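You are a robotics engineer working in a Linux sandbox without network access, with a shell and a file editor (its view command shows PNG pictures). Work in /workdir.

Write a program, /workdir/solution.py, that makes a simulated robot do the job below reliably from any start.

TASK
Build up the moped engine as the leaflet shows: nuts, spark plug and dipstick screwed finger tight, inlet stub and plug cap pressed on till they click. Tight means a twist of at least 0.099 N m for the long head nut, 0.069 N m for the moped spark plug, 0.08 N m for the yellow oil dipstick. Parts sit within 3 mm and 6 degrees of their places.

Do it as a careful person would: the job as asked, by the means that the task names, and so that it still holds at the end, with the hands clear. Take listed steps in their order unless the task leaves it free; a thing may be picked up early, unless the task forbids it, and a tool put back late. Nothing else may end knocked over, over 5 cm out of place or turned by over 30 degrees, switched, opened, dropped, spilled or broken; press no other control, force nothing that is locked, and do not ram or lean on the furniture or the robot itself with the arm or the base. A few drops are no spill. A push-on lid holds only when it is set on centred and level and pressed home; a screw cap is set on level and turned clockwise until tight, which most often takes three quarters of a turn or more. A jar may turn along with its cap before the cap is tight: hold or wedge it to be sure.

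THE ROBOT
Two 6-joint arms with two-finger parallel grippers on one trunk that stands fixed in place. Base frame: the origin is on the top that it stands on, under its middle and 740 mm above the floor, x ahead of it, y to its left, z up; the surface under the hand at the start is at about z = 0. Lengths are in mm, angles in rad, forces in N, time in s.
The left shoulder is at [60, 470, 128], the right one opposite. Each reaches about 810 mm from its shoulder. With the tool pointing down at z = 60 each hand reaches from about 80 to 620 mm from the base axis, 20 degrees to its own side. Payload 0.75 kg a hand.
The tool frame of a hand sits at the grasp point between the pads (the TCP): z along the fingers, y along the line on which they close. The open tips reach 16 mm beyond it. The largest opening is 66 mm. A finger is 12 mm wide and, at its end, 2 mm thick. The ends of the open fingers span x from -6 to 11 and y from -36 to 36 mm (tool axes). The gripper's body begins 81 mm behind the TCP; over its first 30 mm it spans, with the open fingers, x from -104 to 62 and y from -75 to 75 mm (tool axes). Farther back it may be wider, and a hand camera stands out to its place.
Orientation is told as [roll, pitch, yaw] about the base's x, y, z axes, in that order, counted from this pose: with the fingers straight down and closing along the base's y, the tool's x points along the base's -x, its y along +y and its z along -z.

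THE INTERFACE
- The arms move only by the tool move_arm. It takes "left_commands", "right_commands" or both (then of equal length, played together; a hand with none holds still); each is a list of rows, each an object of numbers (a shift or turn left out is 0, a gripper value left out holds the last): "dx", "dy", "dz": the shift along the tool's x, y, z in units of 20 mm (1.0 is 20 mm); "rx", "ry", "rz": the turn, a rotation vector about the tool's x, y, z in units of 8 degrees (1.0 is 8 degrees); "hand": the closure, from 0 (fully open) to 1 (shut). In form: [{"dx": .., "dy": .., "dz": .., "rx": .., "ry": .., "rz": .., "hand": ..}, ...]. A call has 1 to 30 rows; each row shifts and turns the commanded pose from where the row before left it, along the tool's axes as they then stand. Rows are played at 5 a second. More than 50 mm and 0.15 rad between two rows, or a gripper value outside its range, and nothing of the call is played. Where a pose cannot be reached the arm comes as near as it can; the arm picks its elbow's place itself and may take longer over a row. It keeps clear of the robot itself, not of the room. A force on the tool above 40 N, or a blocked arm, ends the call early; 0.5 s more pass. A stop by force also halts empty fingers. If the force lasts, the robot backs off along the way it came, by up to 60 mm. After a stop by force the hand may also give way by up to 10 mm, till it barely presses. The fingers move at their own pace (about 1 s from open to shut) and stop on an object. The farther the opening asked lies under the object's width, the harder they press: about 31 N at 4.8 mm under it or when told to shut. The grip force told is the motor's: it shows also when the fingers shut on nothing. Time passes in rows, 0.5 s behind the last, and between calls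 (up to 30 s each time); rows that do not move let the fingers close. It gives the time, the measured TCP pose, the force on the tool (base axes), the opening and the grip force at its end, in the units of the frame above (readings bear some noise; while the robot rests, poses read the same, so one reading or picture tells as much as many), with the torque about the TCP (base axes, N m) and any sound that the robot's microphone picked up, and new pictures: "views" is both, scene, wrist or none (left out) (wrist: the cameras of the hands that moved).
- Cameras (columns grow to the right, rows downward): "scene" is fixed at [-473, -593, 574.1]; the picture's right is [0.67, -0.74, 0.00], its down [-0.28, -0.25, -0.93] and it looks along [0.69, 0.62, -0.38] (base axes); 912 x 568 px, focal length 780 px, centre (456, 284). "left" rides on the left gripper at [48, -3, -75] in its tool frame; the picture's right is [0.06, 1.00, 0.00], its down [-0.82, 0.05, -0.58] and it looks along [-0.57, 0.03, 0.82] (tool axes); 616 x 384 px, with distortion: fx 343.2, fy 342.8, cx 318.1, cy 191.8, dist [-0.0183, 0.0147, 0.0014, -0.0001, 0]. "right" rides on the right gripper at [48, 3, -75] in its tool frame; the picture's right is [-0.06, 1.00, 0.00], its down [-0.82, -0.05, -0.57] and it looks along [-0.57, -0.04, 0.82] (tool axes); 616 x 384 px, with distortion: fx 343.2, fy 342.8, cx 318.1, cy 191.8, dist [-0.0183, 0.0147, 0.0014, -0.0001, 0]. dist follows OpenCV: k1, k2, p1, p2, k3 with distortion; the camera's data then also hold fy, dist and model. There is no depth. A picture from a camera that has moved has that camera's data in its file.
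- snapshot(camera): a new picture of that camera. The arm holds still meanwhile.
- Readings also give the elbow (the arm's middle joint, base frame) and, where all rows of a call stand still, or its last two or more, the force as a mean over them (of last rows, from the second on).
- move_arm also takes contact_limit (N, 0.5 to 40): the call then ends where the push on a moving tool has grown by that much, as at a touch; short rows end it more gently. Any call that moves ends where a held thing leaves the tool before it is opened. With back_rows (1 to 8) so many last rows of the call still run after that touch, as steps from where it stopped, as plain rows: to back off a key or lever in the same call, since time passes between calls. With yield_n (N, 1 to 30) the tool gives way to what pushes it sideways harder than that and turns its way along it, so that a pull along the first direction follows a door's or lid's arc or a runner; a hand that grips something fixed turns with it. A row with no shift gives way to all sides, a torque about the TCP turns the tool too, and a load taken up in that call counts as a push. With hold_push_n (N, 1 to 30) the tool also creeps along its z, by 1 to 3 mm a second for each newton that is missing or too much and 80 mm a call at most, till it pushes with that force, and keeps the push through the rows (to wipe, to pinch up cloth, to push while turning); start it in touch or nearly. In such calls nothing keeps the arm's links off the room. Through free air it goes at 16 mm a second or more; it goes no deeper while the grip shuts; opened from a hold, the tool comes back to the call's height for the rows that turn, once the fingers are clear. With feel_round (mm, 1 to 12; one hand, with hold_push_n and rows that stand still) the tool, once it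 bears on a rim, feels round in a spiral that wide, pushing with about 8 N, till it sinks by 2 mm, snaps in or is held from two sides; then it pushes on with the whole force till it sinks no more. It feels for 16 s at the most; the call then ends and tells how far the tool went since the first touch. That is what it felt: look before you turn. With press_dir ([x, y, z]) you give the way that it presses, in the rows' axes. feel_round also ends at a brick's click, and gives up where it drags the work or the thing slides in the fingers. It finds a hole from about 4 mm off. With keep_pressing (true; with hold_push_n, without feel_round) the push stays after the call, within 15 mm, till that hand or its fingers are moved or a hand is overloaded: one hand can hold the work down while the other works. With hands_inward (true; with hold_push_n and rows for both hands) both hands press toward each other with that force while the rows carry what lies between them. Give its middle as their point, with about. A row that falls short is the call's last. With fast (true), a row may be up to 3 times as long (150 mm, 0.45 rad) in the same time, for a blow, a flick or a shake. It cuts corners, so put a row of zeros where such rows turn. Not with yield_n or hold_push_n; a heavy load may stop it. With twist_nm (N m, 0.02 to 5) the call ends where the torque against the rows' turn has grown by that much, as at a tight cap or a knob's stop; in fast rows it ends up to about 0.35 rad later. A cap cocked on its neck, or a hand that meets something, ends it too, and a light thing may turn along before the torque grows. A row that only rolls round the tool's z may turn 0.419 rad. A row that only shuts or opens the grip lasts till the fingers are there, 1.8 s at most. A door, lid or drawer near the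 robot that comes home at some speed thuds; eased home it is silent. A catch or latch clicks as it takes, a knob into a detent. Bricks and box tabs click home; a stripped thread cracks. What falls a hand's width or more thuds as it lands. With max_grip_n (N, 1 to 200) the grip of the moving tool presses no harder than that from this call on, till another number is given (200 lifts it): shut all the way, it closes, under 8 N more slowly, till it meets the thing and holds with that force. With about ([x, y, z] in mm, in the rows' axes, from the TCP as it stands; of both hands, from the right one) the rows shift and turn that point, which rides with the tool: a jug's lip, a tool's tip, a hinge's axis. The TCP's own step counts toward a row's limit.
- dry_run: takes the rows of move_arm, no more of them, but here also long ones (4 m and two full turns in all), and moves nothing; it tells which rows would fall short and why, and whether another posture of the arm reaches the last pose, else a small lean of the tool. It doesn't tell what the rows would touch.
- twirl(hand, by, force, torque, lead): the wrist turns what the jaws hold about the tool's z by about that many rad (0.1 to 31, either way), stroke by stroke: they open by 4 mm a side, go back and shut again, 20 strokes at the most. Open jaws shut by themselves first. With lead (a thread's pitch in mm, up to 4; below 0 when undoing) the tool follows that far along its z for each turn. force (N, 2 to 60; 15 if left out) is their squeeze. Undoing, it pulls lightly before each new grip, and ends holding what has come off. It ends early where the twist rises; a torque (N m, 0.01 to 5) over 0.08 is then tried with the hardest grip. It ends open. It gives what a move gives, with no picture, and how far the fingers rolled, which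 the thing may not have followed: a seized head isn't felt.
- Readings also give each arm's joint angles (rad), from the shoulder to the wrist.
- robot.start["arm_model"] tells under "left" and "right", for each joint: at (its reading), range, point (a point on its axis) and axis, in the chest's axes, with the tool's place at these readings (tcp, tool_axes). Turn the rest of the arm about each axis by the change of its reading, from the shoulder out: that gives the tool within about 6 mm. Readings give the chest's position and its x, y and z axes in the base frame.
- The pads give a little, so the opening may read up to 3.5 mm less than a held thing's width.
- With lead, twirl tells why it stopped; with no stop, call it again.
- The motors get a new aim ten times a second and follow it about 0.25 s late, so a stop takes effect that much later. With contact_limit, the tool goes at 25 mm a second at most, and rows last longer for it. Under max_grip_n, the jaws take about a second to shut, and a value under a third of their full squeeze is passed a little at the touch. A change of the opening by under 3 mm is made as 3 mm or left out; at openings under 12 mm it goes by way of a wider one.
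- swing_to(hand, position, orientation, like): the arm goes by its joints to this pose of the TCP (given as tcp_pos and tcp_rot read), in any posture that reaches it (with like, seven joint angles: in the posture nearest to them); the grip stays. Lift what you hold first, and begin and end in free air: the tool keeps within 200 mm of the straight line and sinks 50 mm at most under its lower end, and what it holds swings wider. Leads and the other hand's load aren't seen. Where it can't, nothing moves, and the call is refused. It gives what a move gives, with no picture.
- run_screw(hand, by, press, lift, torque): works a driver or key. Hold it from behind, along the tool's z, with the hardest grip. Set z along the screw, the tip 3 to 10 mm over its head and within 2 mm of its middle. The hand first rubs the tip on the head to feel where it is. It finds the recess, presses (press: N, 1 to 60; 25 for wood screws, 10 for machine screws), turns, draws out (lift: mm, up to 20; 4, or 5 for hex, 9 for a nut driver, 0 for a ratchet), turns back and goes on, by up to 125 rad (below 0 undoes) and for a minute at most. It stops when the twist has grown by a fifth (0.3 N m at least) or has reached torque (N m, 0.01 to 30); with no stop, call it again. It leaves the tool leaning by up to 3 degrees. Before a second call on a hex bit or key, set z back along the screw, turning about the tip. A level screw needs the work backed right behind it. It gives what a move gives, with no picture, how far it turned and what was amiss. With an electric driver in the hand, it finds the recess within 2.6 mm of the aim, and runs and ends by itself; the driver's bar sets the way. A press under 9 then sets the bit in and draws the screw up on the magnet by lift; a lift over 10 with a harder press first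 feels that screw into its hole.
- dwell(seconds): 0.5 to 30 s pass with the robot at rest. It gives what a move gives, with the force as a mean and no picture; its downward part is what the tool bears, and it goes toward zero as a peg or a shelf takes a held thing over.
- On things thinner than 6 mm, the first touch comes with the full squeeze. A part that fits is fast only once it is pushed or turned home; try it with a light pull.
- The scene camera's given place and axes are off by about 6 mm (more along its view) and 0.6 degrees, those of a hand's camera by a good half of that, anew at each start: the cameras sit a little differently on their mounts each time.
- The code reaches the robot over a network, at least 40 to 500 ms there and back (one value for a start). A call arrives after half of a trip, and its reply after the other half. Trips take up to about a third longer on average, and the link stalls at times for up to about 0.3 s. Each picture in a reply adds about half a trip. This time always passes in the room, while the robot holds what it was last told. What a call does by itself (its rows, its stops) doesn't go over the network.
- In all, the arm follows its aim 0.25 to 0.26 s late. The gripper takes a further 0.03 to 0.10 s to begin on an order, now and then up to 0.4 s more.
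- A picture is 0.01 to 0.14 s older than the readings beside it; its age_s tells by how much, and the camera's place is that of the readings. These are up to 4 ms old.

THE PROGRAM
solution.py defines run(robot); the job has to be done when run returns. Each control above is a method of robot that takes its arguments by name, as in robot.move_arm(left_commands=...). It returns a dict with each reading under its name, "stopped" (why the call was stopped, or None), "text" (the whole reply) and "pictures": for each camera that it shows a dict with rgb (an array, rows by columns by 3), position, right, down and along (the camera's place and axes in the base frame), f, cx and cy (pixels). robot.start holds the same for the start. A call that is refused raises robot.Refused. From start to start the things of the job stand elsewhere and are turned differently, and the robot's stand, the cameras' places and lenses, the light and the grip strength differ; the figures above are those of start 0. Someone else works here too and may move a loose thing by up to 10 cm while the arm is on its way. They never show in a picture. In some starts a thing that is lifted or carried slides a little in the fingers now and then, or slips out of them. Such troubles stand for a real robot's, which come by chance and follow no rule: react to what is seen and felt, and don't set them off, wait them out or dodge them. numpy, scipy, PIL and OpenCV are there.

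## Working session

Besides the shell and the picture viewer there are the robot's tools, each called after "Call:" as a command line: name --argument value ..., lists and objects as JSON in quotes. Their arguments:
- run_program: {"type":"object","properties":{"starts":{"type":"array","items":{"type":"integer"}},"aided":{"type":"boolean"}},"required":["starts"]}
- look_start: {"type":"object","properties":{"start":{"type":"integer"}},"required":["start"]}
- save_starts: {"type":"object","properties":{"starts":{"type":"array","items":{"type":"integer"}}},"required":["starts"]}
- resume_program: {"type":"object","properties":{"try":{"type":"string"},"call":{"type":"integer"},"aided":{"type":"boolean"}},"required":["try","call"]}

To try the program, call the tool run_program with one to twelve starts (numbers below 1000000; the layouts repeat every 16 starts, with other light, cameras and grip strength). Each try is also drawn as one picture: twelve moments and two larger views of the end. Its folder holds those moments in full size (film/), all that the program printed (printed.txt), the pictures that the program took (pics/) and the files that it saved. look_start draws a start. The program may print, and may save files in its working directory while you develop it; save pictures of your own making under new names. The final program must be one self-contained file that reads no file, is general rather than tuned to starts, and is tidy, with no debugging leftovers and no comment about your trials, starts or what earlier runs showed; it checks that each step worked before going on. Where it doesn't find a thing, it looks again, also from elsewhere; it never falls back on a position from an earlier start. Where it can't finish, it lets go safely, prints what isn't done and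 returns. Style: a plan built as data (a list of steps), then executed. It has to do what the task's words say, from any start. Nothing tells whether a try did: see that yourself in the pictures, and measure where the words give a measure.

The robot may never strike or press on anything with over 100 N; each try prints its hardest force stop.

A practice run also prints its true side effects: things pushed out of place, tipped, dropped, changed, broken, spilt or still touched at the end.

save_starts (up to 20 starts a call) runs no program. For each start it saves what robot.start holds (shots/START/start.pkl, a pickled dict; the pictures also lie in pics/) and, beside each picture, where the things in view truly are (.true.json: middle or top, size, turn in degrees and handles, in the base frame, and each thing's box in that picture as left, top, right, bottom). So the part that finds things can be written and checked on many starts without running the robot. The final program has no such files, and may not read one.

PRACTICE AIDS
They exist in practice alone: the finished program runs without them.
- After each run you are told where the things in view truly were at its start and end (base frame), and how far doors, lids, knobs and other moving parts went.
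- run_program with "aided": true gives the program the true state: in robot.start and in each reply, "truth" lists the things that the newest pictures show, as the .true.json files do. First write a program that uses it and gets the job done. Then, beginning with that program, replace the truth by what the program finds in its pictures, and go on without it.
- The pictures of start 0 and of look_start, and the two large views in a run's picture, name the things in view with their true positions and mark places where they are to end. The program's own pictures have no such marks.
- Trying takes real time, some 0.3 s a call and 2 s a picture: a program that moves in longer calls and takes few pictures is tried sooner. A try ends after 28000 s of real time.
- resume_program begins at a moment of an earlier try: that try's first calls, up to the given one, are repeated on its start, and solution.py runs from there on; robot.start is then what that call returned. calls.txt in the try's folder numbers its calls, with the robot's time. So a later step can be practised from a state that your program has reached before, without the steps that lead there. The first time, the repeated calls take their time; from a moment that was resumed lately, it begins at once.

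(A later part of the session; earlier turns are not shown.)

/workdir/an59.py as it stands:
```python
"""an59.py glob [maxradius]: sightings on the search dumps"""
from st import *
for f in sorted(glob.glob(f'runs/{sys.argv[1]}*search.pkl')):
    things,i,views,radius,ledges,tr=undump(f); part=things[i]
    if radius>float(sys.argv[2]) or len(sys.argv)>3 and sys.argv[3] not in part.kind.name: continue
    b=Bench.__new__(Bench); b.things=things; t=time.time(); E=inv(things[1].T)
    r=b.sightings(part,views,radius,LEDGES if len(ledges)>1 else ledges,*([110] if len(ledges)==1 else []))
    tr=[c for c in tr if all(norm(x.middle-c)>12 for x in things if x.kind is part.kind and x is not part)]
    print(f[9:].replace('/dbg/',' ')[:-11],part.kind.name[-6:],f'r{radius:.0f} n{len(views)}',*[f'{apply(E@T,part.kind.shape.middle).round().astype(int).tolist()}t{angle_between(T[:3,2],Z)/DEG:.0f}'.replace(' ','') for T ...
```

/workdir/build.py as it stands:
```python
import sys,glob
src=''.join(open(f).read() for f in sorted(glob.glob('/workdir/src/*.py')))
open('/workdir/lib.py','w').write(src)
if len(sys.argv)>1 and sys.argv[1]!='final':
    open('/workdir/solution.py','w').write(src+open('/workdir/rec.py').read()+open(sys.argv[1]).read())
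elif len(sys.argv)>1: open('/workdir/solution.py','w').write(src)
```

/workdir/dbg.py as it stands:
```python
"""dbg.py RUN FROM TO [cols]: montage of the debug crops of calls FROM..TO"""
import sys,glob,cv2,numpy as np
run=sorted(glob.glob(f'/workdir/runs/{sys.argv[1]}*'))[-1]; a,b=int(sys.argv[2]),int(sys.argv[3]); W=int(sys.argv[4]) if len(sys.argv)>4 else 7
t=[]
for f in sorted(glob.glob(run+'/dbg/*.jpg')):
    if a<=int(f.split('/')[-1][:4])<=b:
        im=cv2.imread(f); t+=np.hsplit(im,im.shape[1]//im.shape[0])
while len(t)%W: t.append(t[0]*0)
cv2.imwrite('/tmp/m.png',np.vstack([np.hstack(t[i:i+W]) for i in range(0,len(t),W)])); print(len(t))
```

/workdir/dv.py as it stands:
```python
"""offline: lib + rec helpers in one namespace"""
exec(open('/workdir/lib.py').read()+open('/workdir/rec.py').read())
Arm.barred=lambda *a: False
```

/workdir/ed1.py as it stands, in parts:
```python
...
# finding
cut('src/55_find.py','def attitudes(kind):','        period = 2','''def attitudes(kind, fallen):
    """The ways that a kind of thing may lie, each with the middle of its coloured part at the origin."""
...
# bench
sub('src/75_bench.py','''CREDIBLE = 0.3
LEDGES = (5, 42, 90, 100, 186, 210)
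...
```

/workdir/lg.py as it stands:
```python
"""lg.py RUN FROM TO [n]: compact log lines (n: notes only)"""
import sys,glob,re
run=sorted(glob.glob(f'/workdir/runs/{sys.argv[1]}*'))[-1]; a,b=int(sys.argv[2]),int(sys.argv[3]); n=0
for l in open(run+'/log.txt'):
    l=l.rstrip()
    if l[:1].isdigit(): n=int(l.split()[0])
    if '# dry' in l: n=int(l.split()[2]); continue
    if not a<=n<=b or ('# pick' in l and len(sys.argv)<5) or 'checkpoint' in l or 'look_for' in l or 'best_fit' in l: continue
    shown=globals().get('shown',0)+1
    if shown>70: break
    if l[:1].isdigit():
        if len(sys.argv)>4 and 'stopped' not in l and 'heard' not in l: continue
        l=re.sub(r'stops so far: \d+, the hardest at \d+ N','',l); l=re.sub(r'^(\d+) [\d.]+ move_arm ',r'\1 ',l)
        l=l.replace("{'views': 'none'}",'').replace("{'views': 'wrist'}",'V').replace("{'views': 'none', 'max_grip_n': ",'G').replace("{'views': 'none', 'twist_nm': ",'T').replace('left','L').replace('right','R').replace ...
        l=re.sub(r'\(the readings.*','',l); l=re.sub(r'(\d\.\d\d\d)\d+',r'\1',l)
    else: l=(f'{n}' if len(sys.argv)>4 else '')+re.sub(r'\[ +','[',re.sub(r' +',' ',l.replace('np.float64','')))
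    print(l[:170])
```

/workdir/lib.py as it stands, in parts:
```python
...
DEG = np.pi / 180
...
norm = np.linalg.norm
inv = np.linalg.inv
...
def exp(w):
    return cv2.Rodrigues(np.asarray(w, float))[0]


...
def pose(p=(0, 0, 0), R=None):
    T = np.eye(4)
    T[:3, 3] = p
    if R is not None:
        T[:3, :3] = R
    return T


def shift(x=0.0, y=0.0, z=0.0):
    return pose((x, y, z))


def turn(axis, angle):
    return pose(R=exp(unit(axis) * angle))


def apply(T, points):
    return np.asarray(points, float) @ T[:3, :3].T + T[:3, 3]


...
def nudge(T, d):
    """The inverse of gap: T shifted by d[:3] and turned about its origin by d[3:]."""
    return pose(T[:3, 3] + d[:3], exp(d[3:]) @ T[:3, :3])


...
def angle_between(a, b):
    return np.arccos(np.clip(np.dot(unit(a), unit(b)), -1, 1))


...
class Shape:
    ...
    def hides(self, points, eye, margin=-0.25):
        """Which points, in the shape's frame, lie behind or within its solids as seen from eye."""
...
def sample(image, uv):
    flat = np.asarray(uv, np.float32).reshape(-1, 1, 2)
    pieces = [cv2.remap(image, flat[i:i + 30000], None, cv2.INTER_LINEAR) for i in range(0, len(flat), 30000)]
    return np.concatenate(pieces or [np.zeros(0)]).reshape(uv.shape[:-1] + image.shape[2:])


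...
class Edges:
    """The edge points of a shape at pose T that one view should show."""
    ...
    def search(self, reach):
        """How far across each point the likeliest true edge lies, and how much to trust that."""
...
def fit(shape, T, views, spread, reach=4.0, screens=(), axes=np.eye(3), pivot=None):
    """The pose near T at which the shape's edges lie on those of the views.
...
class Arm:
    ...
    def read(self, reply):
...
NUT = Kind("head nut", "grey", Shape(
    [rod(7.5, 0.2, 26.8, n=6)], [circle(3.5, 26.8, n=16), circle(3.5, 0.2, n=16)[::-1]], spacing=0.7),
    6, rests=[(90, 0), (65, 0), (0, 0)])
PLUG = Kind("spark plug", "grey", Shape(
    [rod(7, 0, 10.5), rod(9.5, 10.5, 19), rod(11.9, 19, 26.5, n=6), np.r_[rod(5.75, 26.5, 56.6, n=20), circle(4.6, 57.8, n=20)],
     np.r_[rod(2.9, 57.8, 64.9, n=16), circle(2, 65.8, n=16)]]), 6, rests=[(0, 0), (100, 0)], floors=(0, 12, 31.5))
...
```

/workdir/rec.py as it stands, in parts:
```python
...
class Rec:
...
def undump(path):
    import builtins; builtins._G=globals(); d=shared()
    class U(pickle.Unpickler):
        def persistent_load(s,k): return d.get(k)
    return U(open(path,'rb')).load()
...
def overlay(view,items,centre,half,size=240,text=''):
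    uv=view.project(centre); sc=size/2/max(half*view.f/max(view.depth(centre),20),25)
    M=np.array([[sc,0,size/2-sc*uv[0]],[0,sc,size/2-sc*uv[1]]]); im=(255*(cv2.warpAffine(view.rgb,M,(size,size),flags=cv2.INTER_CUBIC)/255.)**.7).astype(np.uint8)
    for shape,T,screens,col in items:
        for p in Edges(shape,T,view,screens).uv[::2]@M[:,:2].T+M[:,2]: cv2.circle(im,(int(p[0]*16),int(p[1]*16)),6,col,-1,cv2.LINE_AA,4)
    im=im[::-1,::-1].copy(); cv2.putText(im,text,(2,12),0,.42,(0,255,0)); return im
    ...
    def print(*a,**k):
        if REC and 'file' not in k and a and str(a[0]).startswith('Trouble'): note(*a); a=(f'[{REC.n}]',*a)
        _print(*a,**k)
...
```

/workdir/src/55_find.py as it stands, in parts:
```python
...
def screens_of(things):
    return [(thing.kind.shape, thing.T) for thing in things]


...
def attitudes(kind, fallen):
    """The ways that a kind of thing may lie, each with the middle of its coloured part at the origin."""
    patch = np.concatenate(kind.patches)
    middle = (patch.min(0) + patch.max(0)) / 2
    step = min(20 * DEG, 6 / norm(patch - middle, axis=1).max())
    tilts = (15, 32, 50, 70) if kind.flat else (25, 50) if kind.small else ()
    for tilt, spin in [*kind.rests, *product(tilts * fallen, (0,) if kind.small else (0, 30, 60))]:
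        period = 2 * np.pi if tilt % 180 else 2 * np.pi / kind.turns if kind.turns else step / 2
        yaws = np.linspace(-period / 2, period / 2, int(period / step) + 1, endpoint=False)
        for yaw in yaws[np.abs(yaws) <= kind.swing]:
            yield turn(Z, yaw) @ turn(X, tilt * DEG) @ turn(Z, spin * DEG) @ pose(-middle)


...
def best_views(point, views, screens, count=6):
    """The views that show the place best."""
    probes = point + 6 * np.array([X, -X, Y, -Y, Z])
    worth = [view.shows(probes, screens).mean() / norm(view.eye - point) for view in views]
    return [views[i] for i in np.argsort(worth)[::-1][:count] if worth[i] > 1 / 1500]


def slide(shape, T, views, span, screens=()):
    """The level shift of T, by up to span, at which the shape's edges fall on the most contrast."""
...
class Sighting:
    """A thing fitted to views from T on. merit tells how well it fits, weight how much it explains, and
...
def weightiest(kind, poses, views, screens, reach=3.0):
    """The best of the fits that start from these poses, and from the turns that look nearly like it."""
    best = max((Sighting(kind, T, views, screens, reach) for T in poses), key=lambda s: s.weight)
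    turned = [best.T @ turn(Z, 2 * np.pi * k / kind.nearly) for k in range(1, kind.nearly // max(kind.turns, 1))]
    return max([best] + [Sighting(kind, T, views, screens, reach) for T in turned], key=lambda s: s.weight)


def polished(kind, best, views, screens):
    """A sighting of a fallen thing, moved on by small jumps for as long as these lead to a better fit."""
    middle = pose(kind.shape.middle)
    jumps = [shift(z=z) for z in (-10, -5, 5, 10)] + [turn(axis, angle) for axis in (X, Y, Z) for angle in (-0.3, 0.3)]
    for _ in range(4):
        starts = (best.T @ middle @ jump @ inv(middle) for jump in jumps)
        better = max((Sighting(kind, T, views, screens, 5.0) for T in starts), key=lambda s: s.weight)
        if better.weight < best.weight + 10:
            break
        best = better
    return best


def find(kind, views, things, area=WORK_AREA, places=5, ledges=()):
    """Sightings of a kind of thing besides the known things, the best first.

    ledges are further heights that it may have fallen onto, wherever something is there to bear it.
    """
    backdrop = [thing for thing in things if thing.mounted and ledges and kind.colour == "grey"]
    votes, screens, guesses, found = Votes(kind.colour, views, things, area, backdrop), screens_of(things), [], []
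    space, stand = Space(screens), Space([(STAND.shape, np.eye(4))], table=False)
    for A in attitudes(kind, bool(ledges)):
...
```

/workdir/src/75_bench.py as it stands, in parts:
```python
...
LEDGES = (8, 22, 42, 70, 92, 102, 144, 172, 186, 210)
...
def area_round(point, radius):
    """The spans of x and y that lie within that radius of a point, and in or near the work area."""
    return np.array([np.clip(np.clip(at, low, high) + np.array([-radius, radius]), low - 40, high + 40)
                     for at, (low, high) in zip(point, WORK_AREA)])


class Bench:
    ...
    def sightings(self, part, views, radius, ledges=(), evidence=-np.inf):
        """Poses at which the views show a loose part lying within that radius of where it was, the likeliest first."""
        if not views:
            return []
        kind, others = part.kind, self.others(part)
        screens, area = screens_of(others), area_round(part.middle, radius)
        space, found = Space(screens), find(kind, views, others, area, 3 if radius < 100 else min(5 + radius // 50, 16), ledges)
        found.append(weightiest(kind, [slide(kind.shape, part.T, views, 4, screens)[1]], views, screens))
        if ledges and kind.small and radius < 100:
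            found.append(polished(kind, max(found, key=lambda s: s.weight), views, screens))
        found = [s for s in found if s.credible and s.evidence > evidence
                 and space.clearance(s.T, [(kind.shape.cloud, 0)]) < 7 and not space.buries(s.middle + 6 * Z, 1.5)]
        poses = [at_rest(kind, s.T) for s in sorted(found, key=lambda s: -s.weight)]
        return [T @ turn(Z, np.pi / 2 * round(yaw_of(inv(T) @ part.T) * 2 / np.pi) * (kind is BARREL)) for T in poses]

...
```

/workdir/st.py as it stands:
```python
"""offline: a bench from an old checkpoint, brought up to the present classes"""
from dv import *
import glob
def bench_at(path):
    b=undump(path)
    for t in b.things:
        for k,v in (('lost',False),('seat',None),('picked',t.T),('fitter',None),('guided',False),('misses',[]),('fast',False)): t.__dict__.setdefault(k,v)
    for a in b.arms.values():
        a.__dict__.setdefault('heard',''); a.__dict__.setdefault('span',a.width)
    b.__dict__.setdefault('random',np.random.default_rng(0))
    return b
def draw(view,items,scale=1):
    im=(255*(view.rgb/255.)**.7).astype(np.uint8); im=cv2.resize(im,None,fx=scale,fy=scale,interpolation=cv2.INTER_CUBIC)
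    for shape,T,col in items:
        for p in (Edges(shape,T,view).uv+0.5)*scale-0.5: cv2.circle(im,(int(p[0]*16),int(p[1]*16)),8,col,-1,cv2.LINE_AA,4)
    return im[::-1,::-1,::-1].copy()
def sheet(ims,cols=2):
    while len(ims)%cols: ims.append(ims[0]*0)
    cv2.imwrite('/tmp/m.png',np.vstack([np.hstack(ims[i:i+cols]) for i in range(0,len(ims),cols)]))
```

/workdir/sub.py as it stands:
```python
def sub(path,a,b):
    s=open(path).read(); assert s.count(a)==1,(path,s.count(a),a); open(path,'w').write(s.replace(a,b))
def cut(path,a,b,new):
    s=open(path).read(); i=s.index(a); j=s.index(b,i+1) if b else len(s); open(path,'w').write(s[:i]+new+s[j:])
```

```bash
cd /workdir && cat > an62.py <<'EOF'
from st import *
ims=[]
for n in ('0638','0644','0703'):
    things,i,views,radius,ledges,tr=undump(f'runs/050_start8/dbg/{n}_search.pkl'); part=things[i]
    others=[t for t in things if t is not part and not t.lost]; scr=screens_of(others); E=inv(things[1].T)
    show=lambda tag,s: print(n,tag,apply(E,s.middle).round(),round(s.merit,2),round(s.weight),round(s.evidence),s.credible,round(angle_between(s.T[:3,2],Z)/DEG))
    found=find(PLUG,views,others,area_round(part.middle,radius),3,LEDGES if len(ledges)>1 else ledges)
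    found.append(weightiest(PLUG,[slide(PLUG.shape,part.T,views,4,scr)[1]],views,scr))
    for s in found: show('found',s); show('   pol',polished(PLUG,s,views,scr))
    best=max((Sighting(PLUG,pose((309+dx,141,205))@turn(Y,t*DEG)@turn(Z,sp*DEG)@pose(-PLUG.shape.middle),views,scr,5.0) for t in (55,62,70) for sp in (0,20,40) for dx in (-3,0,3)),key=lambda s:s.weight)
    show('TRUE',best)
    ims+=[overlay(v,[(PLUG.shape,best.T,scr,(255,0,255))],best.middle,45,300)[:,:,::-1] for v in views[:4]]
sheet(ims,5)
EOF
OMP_NUM_THREADS=1 python3 an62.py
```

```text
0638 found [ -9.  31. 213.] 0.26 46 91 True 48
0638    pol [ -9.  31. 213.] 0.26 46 91 True 48
0638 found [ 26.  38. 219.] 0.25 45 61 False 5
0638    pol [ 26.  38. 219.] 0.25 45 61 False 5
0638 found [-53. -67.  57.] 0.15 -16 -20 False 50
0638    pol [-49. -72.  52.] 0.19 -2 -6 False 58
0638 found [ -3.  -3. 210.] 0.22 11 26 False 2
0638    pol [ -2.  -4. 203.] 0.24 24 48 False 8
0638 TRUE [ 15.  36. 203.] 0.35 126 166 True 58
0644 found [ 19.  32. 196.] 0.2 6 48 False 98
0644    pol [ 19.  32. 198.] 0.22 31 94 False 97
0644 found [-43.  -4. 194.] 0.19 -4 11 False 99
0644    pol [-43.  -4. 194.] 0.19 -4 11 False 99
0644 found [  7. -21. 217.] 0.17 -41 -42 False 26
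0644    pol [  7. -21. 217.] 0.17 -41 -42 False 26
0644 found [ -4.  29. 212.] 0.18 -34 -5 False 47
0644    pol [ -3.  29. 212.] 0.2 3 44 False 45
0644 TRUE [ 14.  35. 206.] 0.24 65 129 False 68
0703 found [ -7.  32. 197.] 0.24 53 125 False 99
0703    pol [-13.  30. 193.] 0.26 80 149 True 104
0703 found [ 37. -25. 216.] 0.21 3 15 False 24
0703    pol [ 37. -25. 216.] 0.21 3 15 False 24
0703 found [ 21.  37. 213.] 0.2 -4 70 False 54
0703    pol [ 15.  33. 205.] 0.36 294 501 True 65
0703 TRUE [ 13.  35. 207.] 0.22 41 112 False 71
```

View /tmp/m.png

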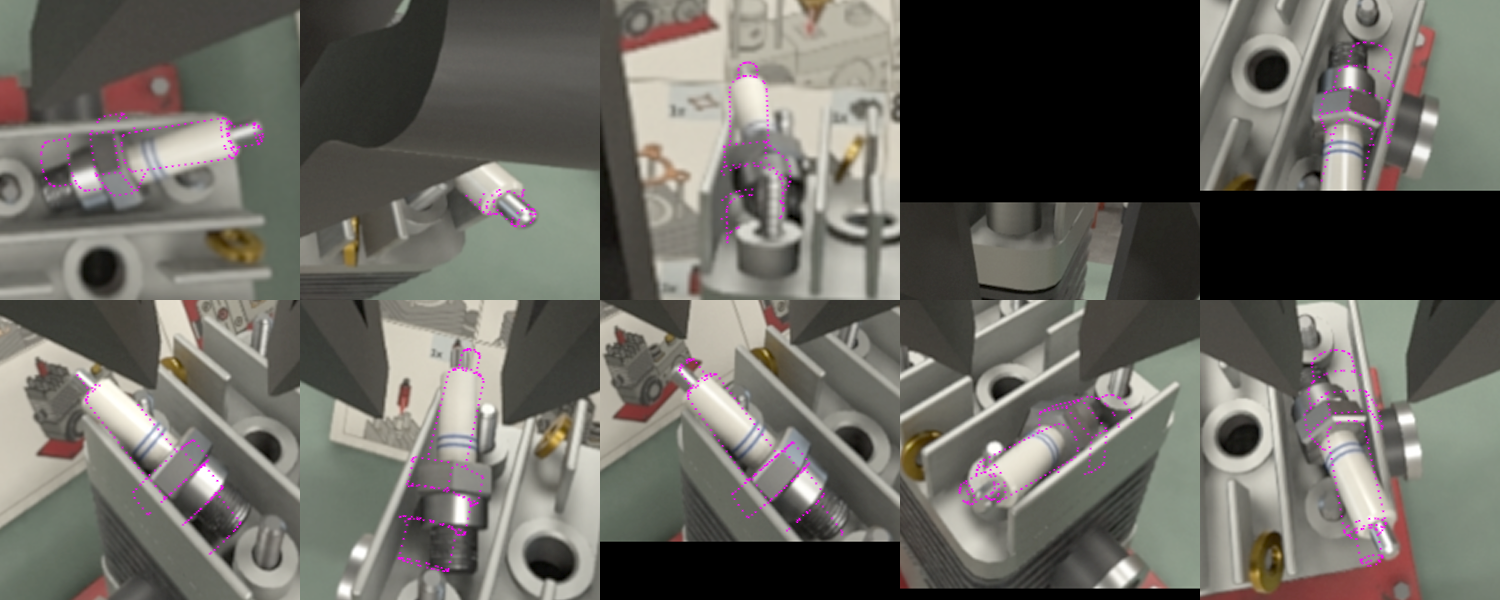

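```bash
cd /workdir && cat > ed_tmp.py <<'EOF'
from sub import *
cut('src/55_find.py','def polished(','def find(kind, views,','''def polished(kind, best, views, screens):
    """A sighting of a fallen thing, moved on by such small jumps as lead to a better fit."""
    middle, sizes = pose(kind.shape.middle), np.repeat((kind.shape.radius / 5, 0.25), 3)
    for jump in np.random.default_rng(0).normal(0, sizes, (int(2 * kind.shape.radius), 6)):
        start = nudge(best.T @ middle, jump) @ inv(middle)
        best = max(best, Sighting(kind, start, views, screens, 6.0), key=lambda s: s.weight)
    return best


''')
sub('src/75_bench.py','''            found.append(polished(kind, max(found, key=lambda s: s.weight), views, screens))''','''            found = [polished(kind, s, views, screens) for s in found]''')
EOF
cat sub.py; python3 ed_tmp.py && python3 build.py && grep -n -A12 "^def polished" src/55_find.py && time OMP_NUM_THREADS=1 python3 an62.py | grep -v found
```

```text
def sub(path,a,b):
    s=open(path).read(); assert s.count(a)==1,(path,s.count(a),a); open(path,'w').write(s.replace(a,b))
def cut(path,a,b,new):
    s=open(path).read(); i=s.index(a); j=s.index(b,i+1) if b else len(s); open(path,'w').write(s[:i]+new+s[j:])
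220:def polished(kind, best, views, screens):
221-    """A sighting of a fallen thing, moved on by such small jumps as lead to a better fit."""
222-    middle, sizes = pose(kind.shape.middle), np.repeat((kind.shape.radius / 5, 0.25), 3)
223-    for jump in np.random.default_rng(0).normal(0, sizes, (int(2 * kind.shape.radius), 6)):
224-        start = nudge(best.T @ middle, jump) @ inv(middle)
225-        best = max(best, Sighting(kind, start, views, screens, 6.0), key=lambda s: s.weight)
226-    return best
227-
228-
229-def find(kind, views, things, area=WORK_AREA, places=5, ledges=()):
230-    """Sightings of a kind of thing besides the known things, the best first.
231-
232-    ledges are further heights that it may have fallen onto, wherever something is there to bear it.
0638    pol [ -9.  31. 213.] 0.26 46 91 True 48
0638    pol [ 18.  36. 218.] 0.26 47 74 True 9
0638    pol [-32. -55.  49.] 0.27 11 10 False 45
0638    pol [ -4.   9. 208.] 0.26 40 82 True 44
0638 TRUE [ 15.  36. 203.] 0.35 126 166 True 58
0644    pol [ 21.  24. 212.] 0.24 55 124 False 70
0644    pol [-35. -12. 182.] 0.26 24 27 False 83
0644    pol [ 10. -23. 219.] 0.18 -28 -28 False 33
0644    pol [ -1.  21. 182.] 0.21 6 19 False 70
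0644 TRUE [ 14.  35. 206.] 0.24 65 129 False 68
0703    pol [-13.  30. 195.] 0.25 69 141 True 104
0703    pol [ 34. -15. 219.] 0.2 5 3 False 6
0703    pol [ 15.  32. 205.] 0.23 56 147 False 64
0703 TRUE [ 13.  35. 207.] 0.22 41 112 False 71
real	1m7.236s
user	1m7.011s
sys	0m0.196s
```

```bash
cd /workdir && cat > ed_tmp.py <<'EOF'
from sub import *
cut('src/55_find.py','def polished(','def find(kind, views,','''def polished(kind, best, views, screens):
    """A sighting of a fallen thing, moved on by small jumps for as long as these lead to a better fit."""
    middle = pose(kind.shape.middle)
    jumps = [shift(z=z) for z in (-10, -5, 5, 10)] + [turn(axis, angle) for axis in (X, Y, Z) for angle in (-0.3, 0.3)]
    for _ in range(4):
        starts = (best.T @ middle @ jump @ inv(middle) for jump in jumps)
        better = max((Sighting(kind, T, views, screens, 5.0) for T in starts), key=lambda s: s.weight)
        if better.weight < best.weight + 10:
            break
        best = better
    return best


''')
sub('src/55_find.py','(25, 50) if kind.small','(24, 46, 68) if kind.small')
EOF
python3 ed_tmp.py && python3 build.py && time OMP_NUM_THREADS=1 python3 an62.py | grep -v TRUE; cat > cmp.py <<'EOF'
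a=open('/tmp/before.txt').read().split('\n'); b=open('/tmp/after.txt').read().split('\n')
import re
for x,y in zip(a,b):
    if not x: continue
    f=lambda s:(re.findall(r'\[[-\d,]+\]t\d+',s.split('|')[0]) or ['-'])[0]
    if f(x)!=f(y): print(x.split(' r')[0],f(x),'=>',f(y),'|',y.split('|')[1])
EOF
OMP_NUM_THREADS=1 python3 an59.py '0[45][90]_start*/dbg/' 65 > /tmp/after.txt 2>&1; python3 cmp.py
```

```text
0638 found [ 15.  33. 205.] 0.38 128 195 True 65
0638    pol [ 15.  33. 205.] 0.42 201 289 True 65
0638 found [-55. -48.  64.] 0.15 -13 -16 False 22
0638    pol [-55. -48.  64.] 0.15 -13 -16 False 22
0638 found [ -3.  -3. 210.] 0.22 11 26 False 2
0638    pol [ -2.  -4. 203.] 0.24 24 48 False 8
0644 found [ 15.  33. 206.] 0.34 218 393 True 67
0644    pol [ 14.  33. 206.] 0.37 267 472 True 66
0644 found [-43.  -4. 194.] 0.19 -4 11 False 99
0644    pol [-43.  -4. 194.] 0.19 -4 11 False 99
0644 found [ -4.  29. 212.] 0.18 -34 -5 False 47
0644    pol [ -3.  29. 212.] 0.2 3 44 False 45
0703 found [ 15.  33. 205.] 0.36 288 490 True 65
0703    pol [ 15.  33. 205.] 0.36 288 490 True 65
0703 found [ 36. -22. 220.] 0.22 10 27 False 23
0703    pol [ 36. -22. 220.] 0.22 10 27 False 23
0703 found [ 21.  37. 213.] 0.2 -4 70 False 54
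0703    pol [ 15.  33. 205.] 0.36 294 501 True 65
start11 0482 washer - => [0,31,187]t0 |  true 2s
start11 0688 washer [70,60,10]t23 => [70,60,10]t15 |  true 2s
start11 0952 washer - => [38,7,192]t58 |  true 2s
start8 0916 ad nut - => [-32,6,204]t92 |  true [-351,-33,7] 6s
start9 0429 washer [18,-60,94]t17 => [18,-60,94]t19 |  true [26,-58,95] 3s
start12 0239 washer [2,33,186]t0 => [2,33,187]t0 |  true [6,35,187] 3s
start15 0592 ad nut [-28,4,194]t90 => - |  true 5s
start8 0644 k plug - => [14,33,206]t66 |  true [14,33,205] 6s
start8 0703 k plug - => [15,33,205]t65 |  true [14,33,205] 7s
real	0m28.415s
user	0m28.255s
sys	0m0.150s
```

```bash
cd /workdir && cp -r src /tmp/src_pol && cat > ed_tmp.py <<'EOF'
from sub import *
cut('src/55_find.py','def polished(','def find(kind, views,','')
sub('src/75_bench.py','''        if ledges and kind.small and radius < 100:
            found = [polished(kind, s, views, screens) for s in found]
''','')
EOF
python3 ed_tmp.py && python3 build.py && OMP_NUM_THREADS=1 python3 an59.py '0[45][90]_start*/dbg/' 65 > /tmp/after.txt 2>&1; python3 cmp.py; python3 lg.py 050_start15 585 653 | grep -v "^[0-9]* [LR] [0-9]* V" | cut -c1-200 | head -60; python3 dbg.py 050_start15 585 653 5
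```

```text
start15 0592 ad nut [-28,4,194]t90 => - |  true 2s
start8 0644 k plug - => [15,33,206]t67 |  true [14,33,205] 2s
start8 0703 k plug - => [15,33,205]t65 |  true [14,33,205] 2s
 # sight head nut 4 70 [327. 123. 212.] -> [([281.0, 155.0, 201.0], 0)] 2s TRUE []
589 L 30  [270.1 165.1 274.1] [2.2 -3.1 2.9] [0.04 0.0 -0.06] 21.9 0.1
 # sight head nut 3 40 [281. 155. 201.] -> [([271.0, 155.0, 195.0], 90)] 2s TRUE []
 # Trouble: the head nut does not sit on its seat.
 # sight head nut 2 40 [271. 155. 195.] -> [([267.0, 155.0, 195.0], 92)] 1s TRUE []
597 L 2 G200} [259.2 166.0 268.2] [1.0 -1.4 1.1] [0.06 0.08 0.0] 35.1 0.0
600 L 4  [273.7 156.5 218.8] [2.2 -3.6 1.1] [0.07 0.0 0.05] 35.1 0.1
601 L 2  [272.3 158.0 219.4] [1.0 -2.3 -0.1] [-0.02 -0.04 0.03] 35.1 0.1
602 L 4  [272.8 159.6 206.4] [2.8 -3.9 3.6] [0.02 0.0 -0.04] 35.1 0.4
603 L 2 G200} [272.8 159.8 206.3] [0.8 -3.3 2.3] [-0.06 -0.13 -0.09] 27.6 32.9
 # held moved [-5.8 -0.2 5.9] [2.9 -19.4 1.4] off plan [-5.3 -0.2 8.8] [2.9 -18.9 1.4] q0.48
606 L 30  [285.2 144.4 246.6] [1.0 0.2 0.2] [0.02 -0.06 0.04] 0.0 0.0 stopped in row 14 (L hand): the arm was blocked; the commanded pose is now the measured one stops so
607 1420.3 swing_to L 0 {'hand': 'L' 'like': [1.0 0.182 0.0 1.279 -0.07 1.756 0.52]} [284.1 145.1 246.7] [0.0 2.4 -1.2] [-0.02 0.01 -0.1] 0.0 25.2  stops so far: 1
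 # bring TROUBLE the head nut slipped out of the fingers
 # Trouble: the head nut slipped out of the fingers.
608 L 2 G200} [284.1 144.4 246.6] [0.2 0.6 0.8] [-0.03 0.02 -0.05] 9.9 0.2  stops so far: 1
 # sits False [0. 0. 0.] True
616 L 30  [352.1 125.4 264.7] [1.6 -2.7 2.4] [-0.01 -0.03 -0.01] 9.9 0.1  stops so far: 1
619 L 30  [366.1 154.6 301.5] [-4.2 5.3 -4.1] [-0.02 -0.01 0.03] 9.9 0.1  stops so far: 1
622 L 30  [359.9 127.2 286.9] [4.6 -3.2 1.6] [0.02 -0.05 -0.04] 9.9 0.1  stops so far: 1
 # sight head nut 4 70 [327. 123. 212.] -> [([289.0, 166.0, 224.0], 49)] 2s TRUE []
 # sight head nut 3 40 [289. 166. 224.] -> [([285.0, 133.0, 216.0], 84)] 1s TRUE []
 # Trouble: the head nut does not sit on its seat.
631 L 27  [264.3 409.3 290.9] [1.1 -0.8 2.4] [0.0 -0.02 0.0] 9.9 0.0  stops so far: 1
 # sight head nut 2 40 [285. 133. 216.] -> [([273.0, 160.0, 215.0], 91), ([310.0, 131.0, 212.0], 90)] 1s TRUE []
636 L 2 G200} [298.1 155.0 285.3] [-1.4 1.4 -2.6] [0.02 0.09 0.02] 39.0 0.0  stops so far: 1
639 L 4  [276.9 166.4 239.1] [1.8 -3.9 2.1] [0.03 0.03 -0.07] 39.0 0.0  stops so far: 1
640 L 3  [277.1 167.3 224.3] [2.3 -3.4 1.7] [0.04 0.0 0.04] 39.0 0.0  stops so far: 1
641 L 2 G200} [277.5 167.8 224.3] [2.3 -2.8 1.0] [-0.03 0.04 0.01] 0.0 25.4  stops so far: 1
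642 L 2 G200} [277.0 167.6 224.2] [1.3 -2.7 1.2] [0.04 0.03 0.09] 39.0 0.1  stops so far: 1
643 L 4  [278.0 167.0 255.6] [-1.1 3.5 -2.3] [-0.02 0.01 -0.05] 39.0 0.1  stops so far: 1
 # bring TROUBLE the fingers missed the head nut
 # Trouble: the fingers missed the head nut.
 # sight head nut 2 40 [274. 160. 215.] -> [([267.0, 135.0, 216.0], 90)] 1s TRUE []
 # drag False
649 L 9  [264.1 409.1 288.6] [0.6 -1.1 0.9] [0.0 -0.03 0.04] 39.0 0.2  stops so far: 1
650 R 2 G200} [271.1 -396.7 296.3] [-0.2 0.5 -0.9] [-0.04 -0.01 0.02] 24.9 0.1  stops so far: 1
 # bring TROUBLE the head nut is not where it was
 # Trouble: the head nut is not where it was.
 # carry_out TROUBLE the head nut could not be mounted
115
```

View /tmp/m.png

```text
read_image /tmp/m.png failed: ret.returncode=1, ret.stderr=b'convert: the picture is 1200x5520 pixels; each side may be at most 4096\n'
```

```bash
cd /workdir && ls runs/050_start15/dbg | awk -F_ '$1>=585 && $1<=653' | grep jpg | awk -F_ '{a[$1]=$0} END{for(k in a) print a[k]}' | sort > /tmp/l.txt; python3 - <<'EOF'
import cv2,numpy as np
ims=[]
for l in open('/tmp/l.txt').read().split():
    im=cv2.imread('/workdir/runs/050_start15/dbg/'+l); ims+=[im[:,i:i+240] for i in range(0,im.shape[1],240)]
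while len(ims)%6: ims.append(ims[0]*0)
cv2.imwrite('/tmp/m.png',np.vstack([np.hstack(ims[i:i+6]) for i in range(0,len(ims),6)]))
EOF
```

```text
(no output)
```

View /tmp/m.png

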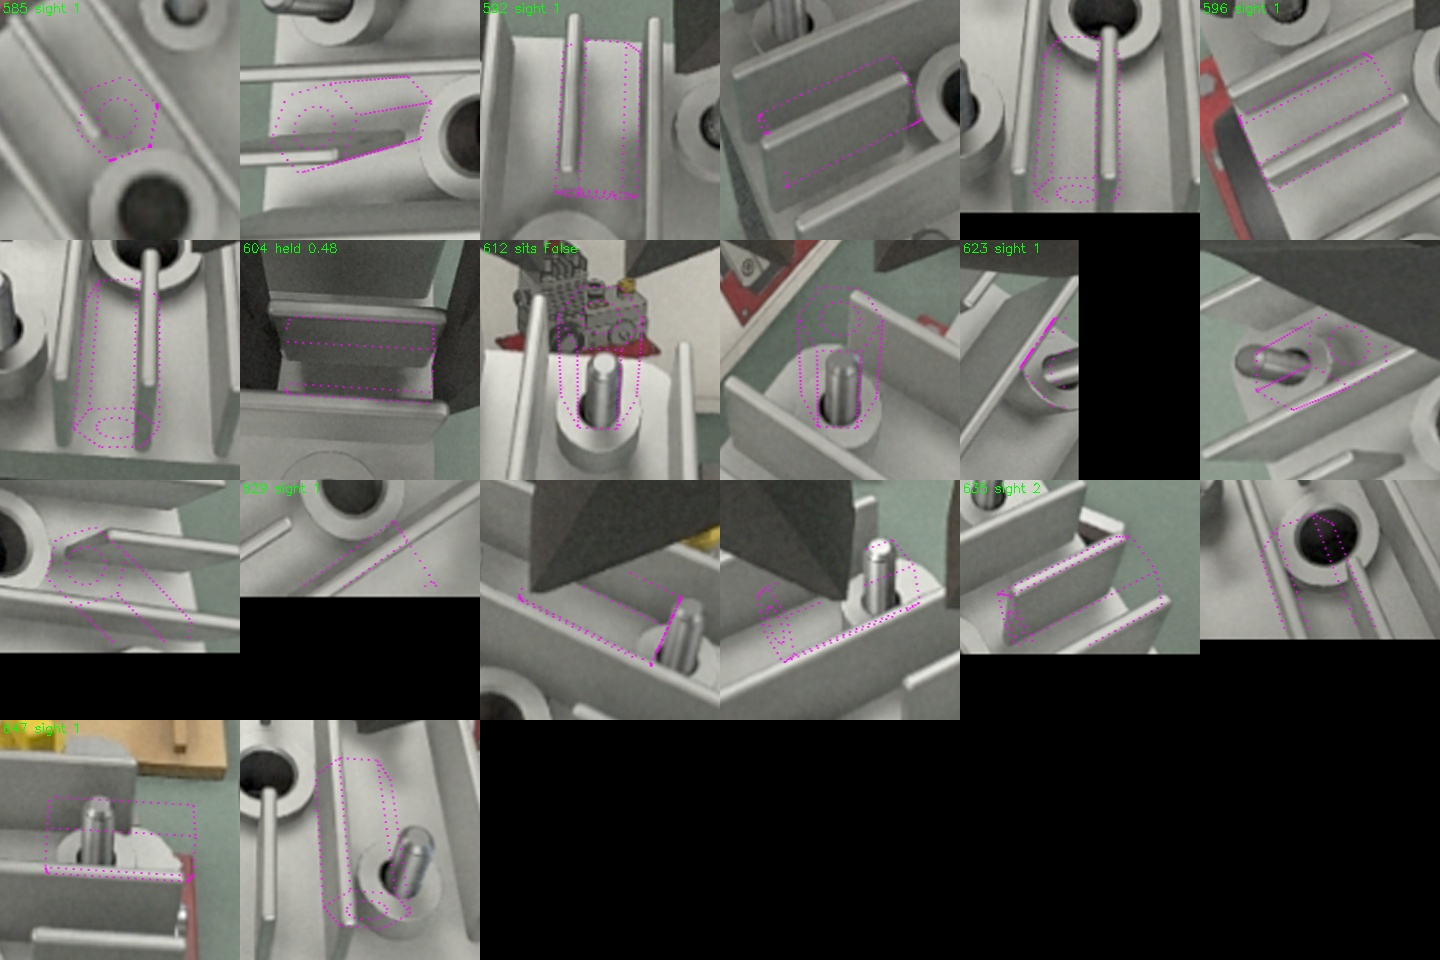

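```bash
cd /workdir && cat > an63.py <<'EOF'
from st import *
def known(view,screens,w):
    m=np.zeros(view.free.shape,np.uint8)
    for shape,T in screens:
        e=Edges(shape,T,view,screens); run=e.across[:,::-1]*(1,-1)*np.maximum(e.pixels,1)[:,None]*0.7
        cv2.polylines(m,np.stack([e.uv-run,e.uv+run],1).round().astype(np.int32),False,1,w)
    return m
def hit(e):
    if not len(e.uv): return np.zeros(0)
    d,t=e.search(1.0); return t*np.exp(-.5*(d/.9)**2)
ims=[];k=0
for f in sorted(glob.glob('runs/0[45][890]_start*/dbg/*search.pkl')):
    things,i,views,radius,ledges,tr=undump(f); part=things[i]
    if radius>71 or part.kind not in (NUT,PLUG) or not views: continue
    others=[t for t in things if t is not part and not t.lost]; scr=screens_of(others); E=inv(things[1].T); back=screens_of(t for t in others if t.mounted)
    found=find(part.kind,views,others,area_round(part.middle,radius),3,LEDGES if len(ledges)>1 else ledges)
    found.append(weightiest(part.kind,[slide(part.kind.shape,part.T,views,4,scr)[1]],views,scr))
    found=[s for j,s in enumerate(found) if s.credible and all(norm(s.middle-o.middle)>2 for o in found[:j])]
    for s in found:
        out=[]
        for w in (5,9):
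            a=b=0
            for v in views:
                e=Edges(part.kind.shape,s.T,v,scr); p=e.pixels*(sample(known(v,back,w),e.uv)==0); a+=p@hit(e); b+=p.sum()
            out+=[round(a/(b+30),2),round(a-.25*b)]
        a=b=0
        for v in views:
            for shape,T in back:
                e=Edges(shape,T,v,scr)
                if not len(e.uv): continue
                d,t=e.search(2.0); h=part.kind.shape.hides(apply(inv(s.T),e.points),apply(inv(s.T),v.eye),-1.5); a+=(e.pixels*h)@(t*np.exp(-.5*(d/1.8)**2)); b+=e.pixels@h
        true=min([norm(s.middle-c) for c in tr],default=999)
        print(k,f[5:].replace('/dbg/',' ').replace('_start','s')[:-11],part.kind.name[-4:],f'r{radius:.0f}',apply(E,s.middle).round().astype(int),f'm{s.merit:.2f} e{s.evidence:.0f}',*out,f'hid {a/(b+30):.2f}',f'd{true:.0f}',flush=True)
        ims.append(overlay(best_views(s.middle,views,scr)[0] if best_views(s.middle,views,scr) else views[0],[(part.kind.shape,s.T,scr,(255,0,255))],s.middle,part.kind.shape.radius+10,170,str(k))[:,:,::-1]); k+=1
sheet(ims,9)
EOF
OMP_NUM_THREADS=1 python3 an63.py 2>&1 | head -90
```

```text
0 049s10 0641  nut r70 [-56 -81  22] m0.56 e92 0.69 137 0.7 133 hid 0.00 d4
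1 049s10 0641  nut r70 [ -55 -103   84] m0.30 e26 0.4 49 0.39 42 hid 0.00 d66
2 049s10 0647  nut r40 [-56 -80  20] m0.37 e165 0.61 210 0.61 210 hid 0.00 d5
3 049s11 0386  nut r70 [ -3 -38 200] m0.28 e20 0.38 36 0.37 27 hid 0.42 d243
4 049s11 0386  nut r70 [-10  61 158] m0.27 e43 0.26 10 0.25 8 hid 0.58 d179
5 049s11 0407  nut r40 [-112   68    8] m0.35 e298 0.58 369 0.58 369 hid 0.00 d5
6 049s11 0615 plug r59 [  50 -383   19] m0.48 e658 0.65 775 0.65 775 hid 0.00 d999
7 049s11 0785  nut r40 [-152 -151    6] m0.45 e384 0.69 454 0.69 454 hid 0.00 d5
8 049s11 0785  nut r40 [-115 -140    6] m0.31 e148 0.57 234 0.57 234 hid 0.00 d5
9 049s12 0358  nut r40 [131  43   7] m0.39 e331 0.6 404 0.6 404 hid 0.00 d3
10 049s12 0730 plug r70 [-197 -154   32] m0.44 e346 0.57 426 0.57 426 hid 0.00 d3
11 049s12 0738 plug r59 [-197 -155   32] m0.43 e490 0.55 603 0.55 603 hid 0.00 d4
12 049s13 0779  nut r70 [  1 -30 192] m0.33 e242 0.57 279 0.57 250 hid 0.00 d3
13 049s14 0387  nut r40 [-113 -182    4] m0.32 e331 0.61 402 0.61 402 hid 0.00 d4
14 049s15 0637  nut r40 [-44 129   7] m0.38 e413 0.68 487 0.68 487 hid 0.00 d7
15 049s8 0910  nut r70 [-24 -23 212] m0.25 e33 0.12 -1 0.01 -3 hid 0.63 d371
16 049s8 0981  nut r40 [-350  -35    5] m0.37 e233 0.63 288 0.63 288 hid 0.00 d2
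17 049s9 0618  nut r70 [ -7  51 156] m0.27 e67 0.1 -7 0.03 -4 hid 0.28 d200
18 049s9 0634  nut r40 [-121  -29    6] m0.31 e305 0.56 380 0.56 380 hid 0.00 d8
19 049s9 0793 plug r70 [  9   3 219] m0.39 e490 0.63 158 0.53 59 hid 0.47 d8
20 050s12 0327  nut r70 [ -8 -29 198] m0.43 e239 0.71 189 0.72 169 hid 0.42 d4
21 050s12 0333  nut r40 [ -8 -29 198] m0.44 e347 0.71 319 0.7 277 hid 0.33 d3
22 050s12 0511 plug r70 [  6  13 217] m0.35 e212 0.51 71 0.48 36 hid 0.43 d999
23 050s12 0511 plug r70 [  1  -4 209] m0.25 e63 0.36 21 0.25 7 hid 0.45 d999
24 050s12 0517 plug r59 [  7  12 215] m0.36 e552 0.57 271 0.58 166 hid 0.45 d999
25 050s13 0548  nut r70 [ -55 -103   83] m0.33 e40 0.37 56 0.36 52 hid 0.00 d142
26 050s13 0573  nut r40 [ 12  14 220] m0.29 e105 0.16 -18 0.15 -15 hid 0.54 d288
27 050s13 0573  nut r40 [ -6  14 221] m0.28 e97 0.19 -7 0.18 -5 hid 0.52 d277
28 050s15 0585  nut r70 [-18   4 201] m0.26 e56 0.25 7 0.19 -2 hid 0.54 d999
29 050s15 0592  nut r40 [-34 -32 199] m0.27 e60 0.16 -7 0.1 -6 hid 0.57 d999
30 050s15 0623  nut r70 [ -9  15 223] m0.28 e122 0.19 -6 0.15 -5 hid 0.60 d999
31 050s15 0629  nut r40 [-13 -18 215] m0.31 e126 0.16 -7 0.09 -11 hid 0.63 d999
32 050s8 0415  nut r70 [-55 -14 198] m0.28 e72 0.21 -2 0.14 -7 hid 0.70 d373
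33 050s8 0638 plug r70 [ 15  33 205] m0.38 e195 0.57 159 0.57 130 hid 0.42 d1
34 050s8 0644 plug r59 [ 15  33 206] m0.34 e393 0.53 330 0.52 248 hid 0.37 d1
35 050s8 0703 plug r59 [ 15  33 205] m0.36 e490 0.57 359 0.57 264 hid 0.30 d1
```

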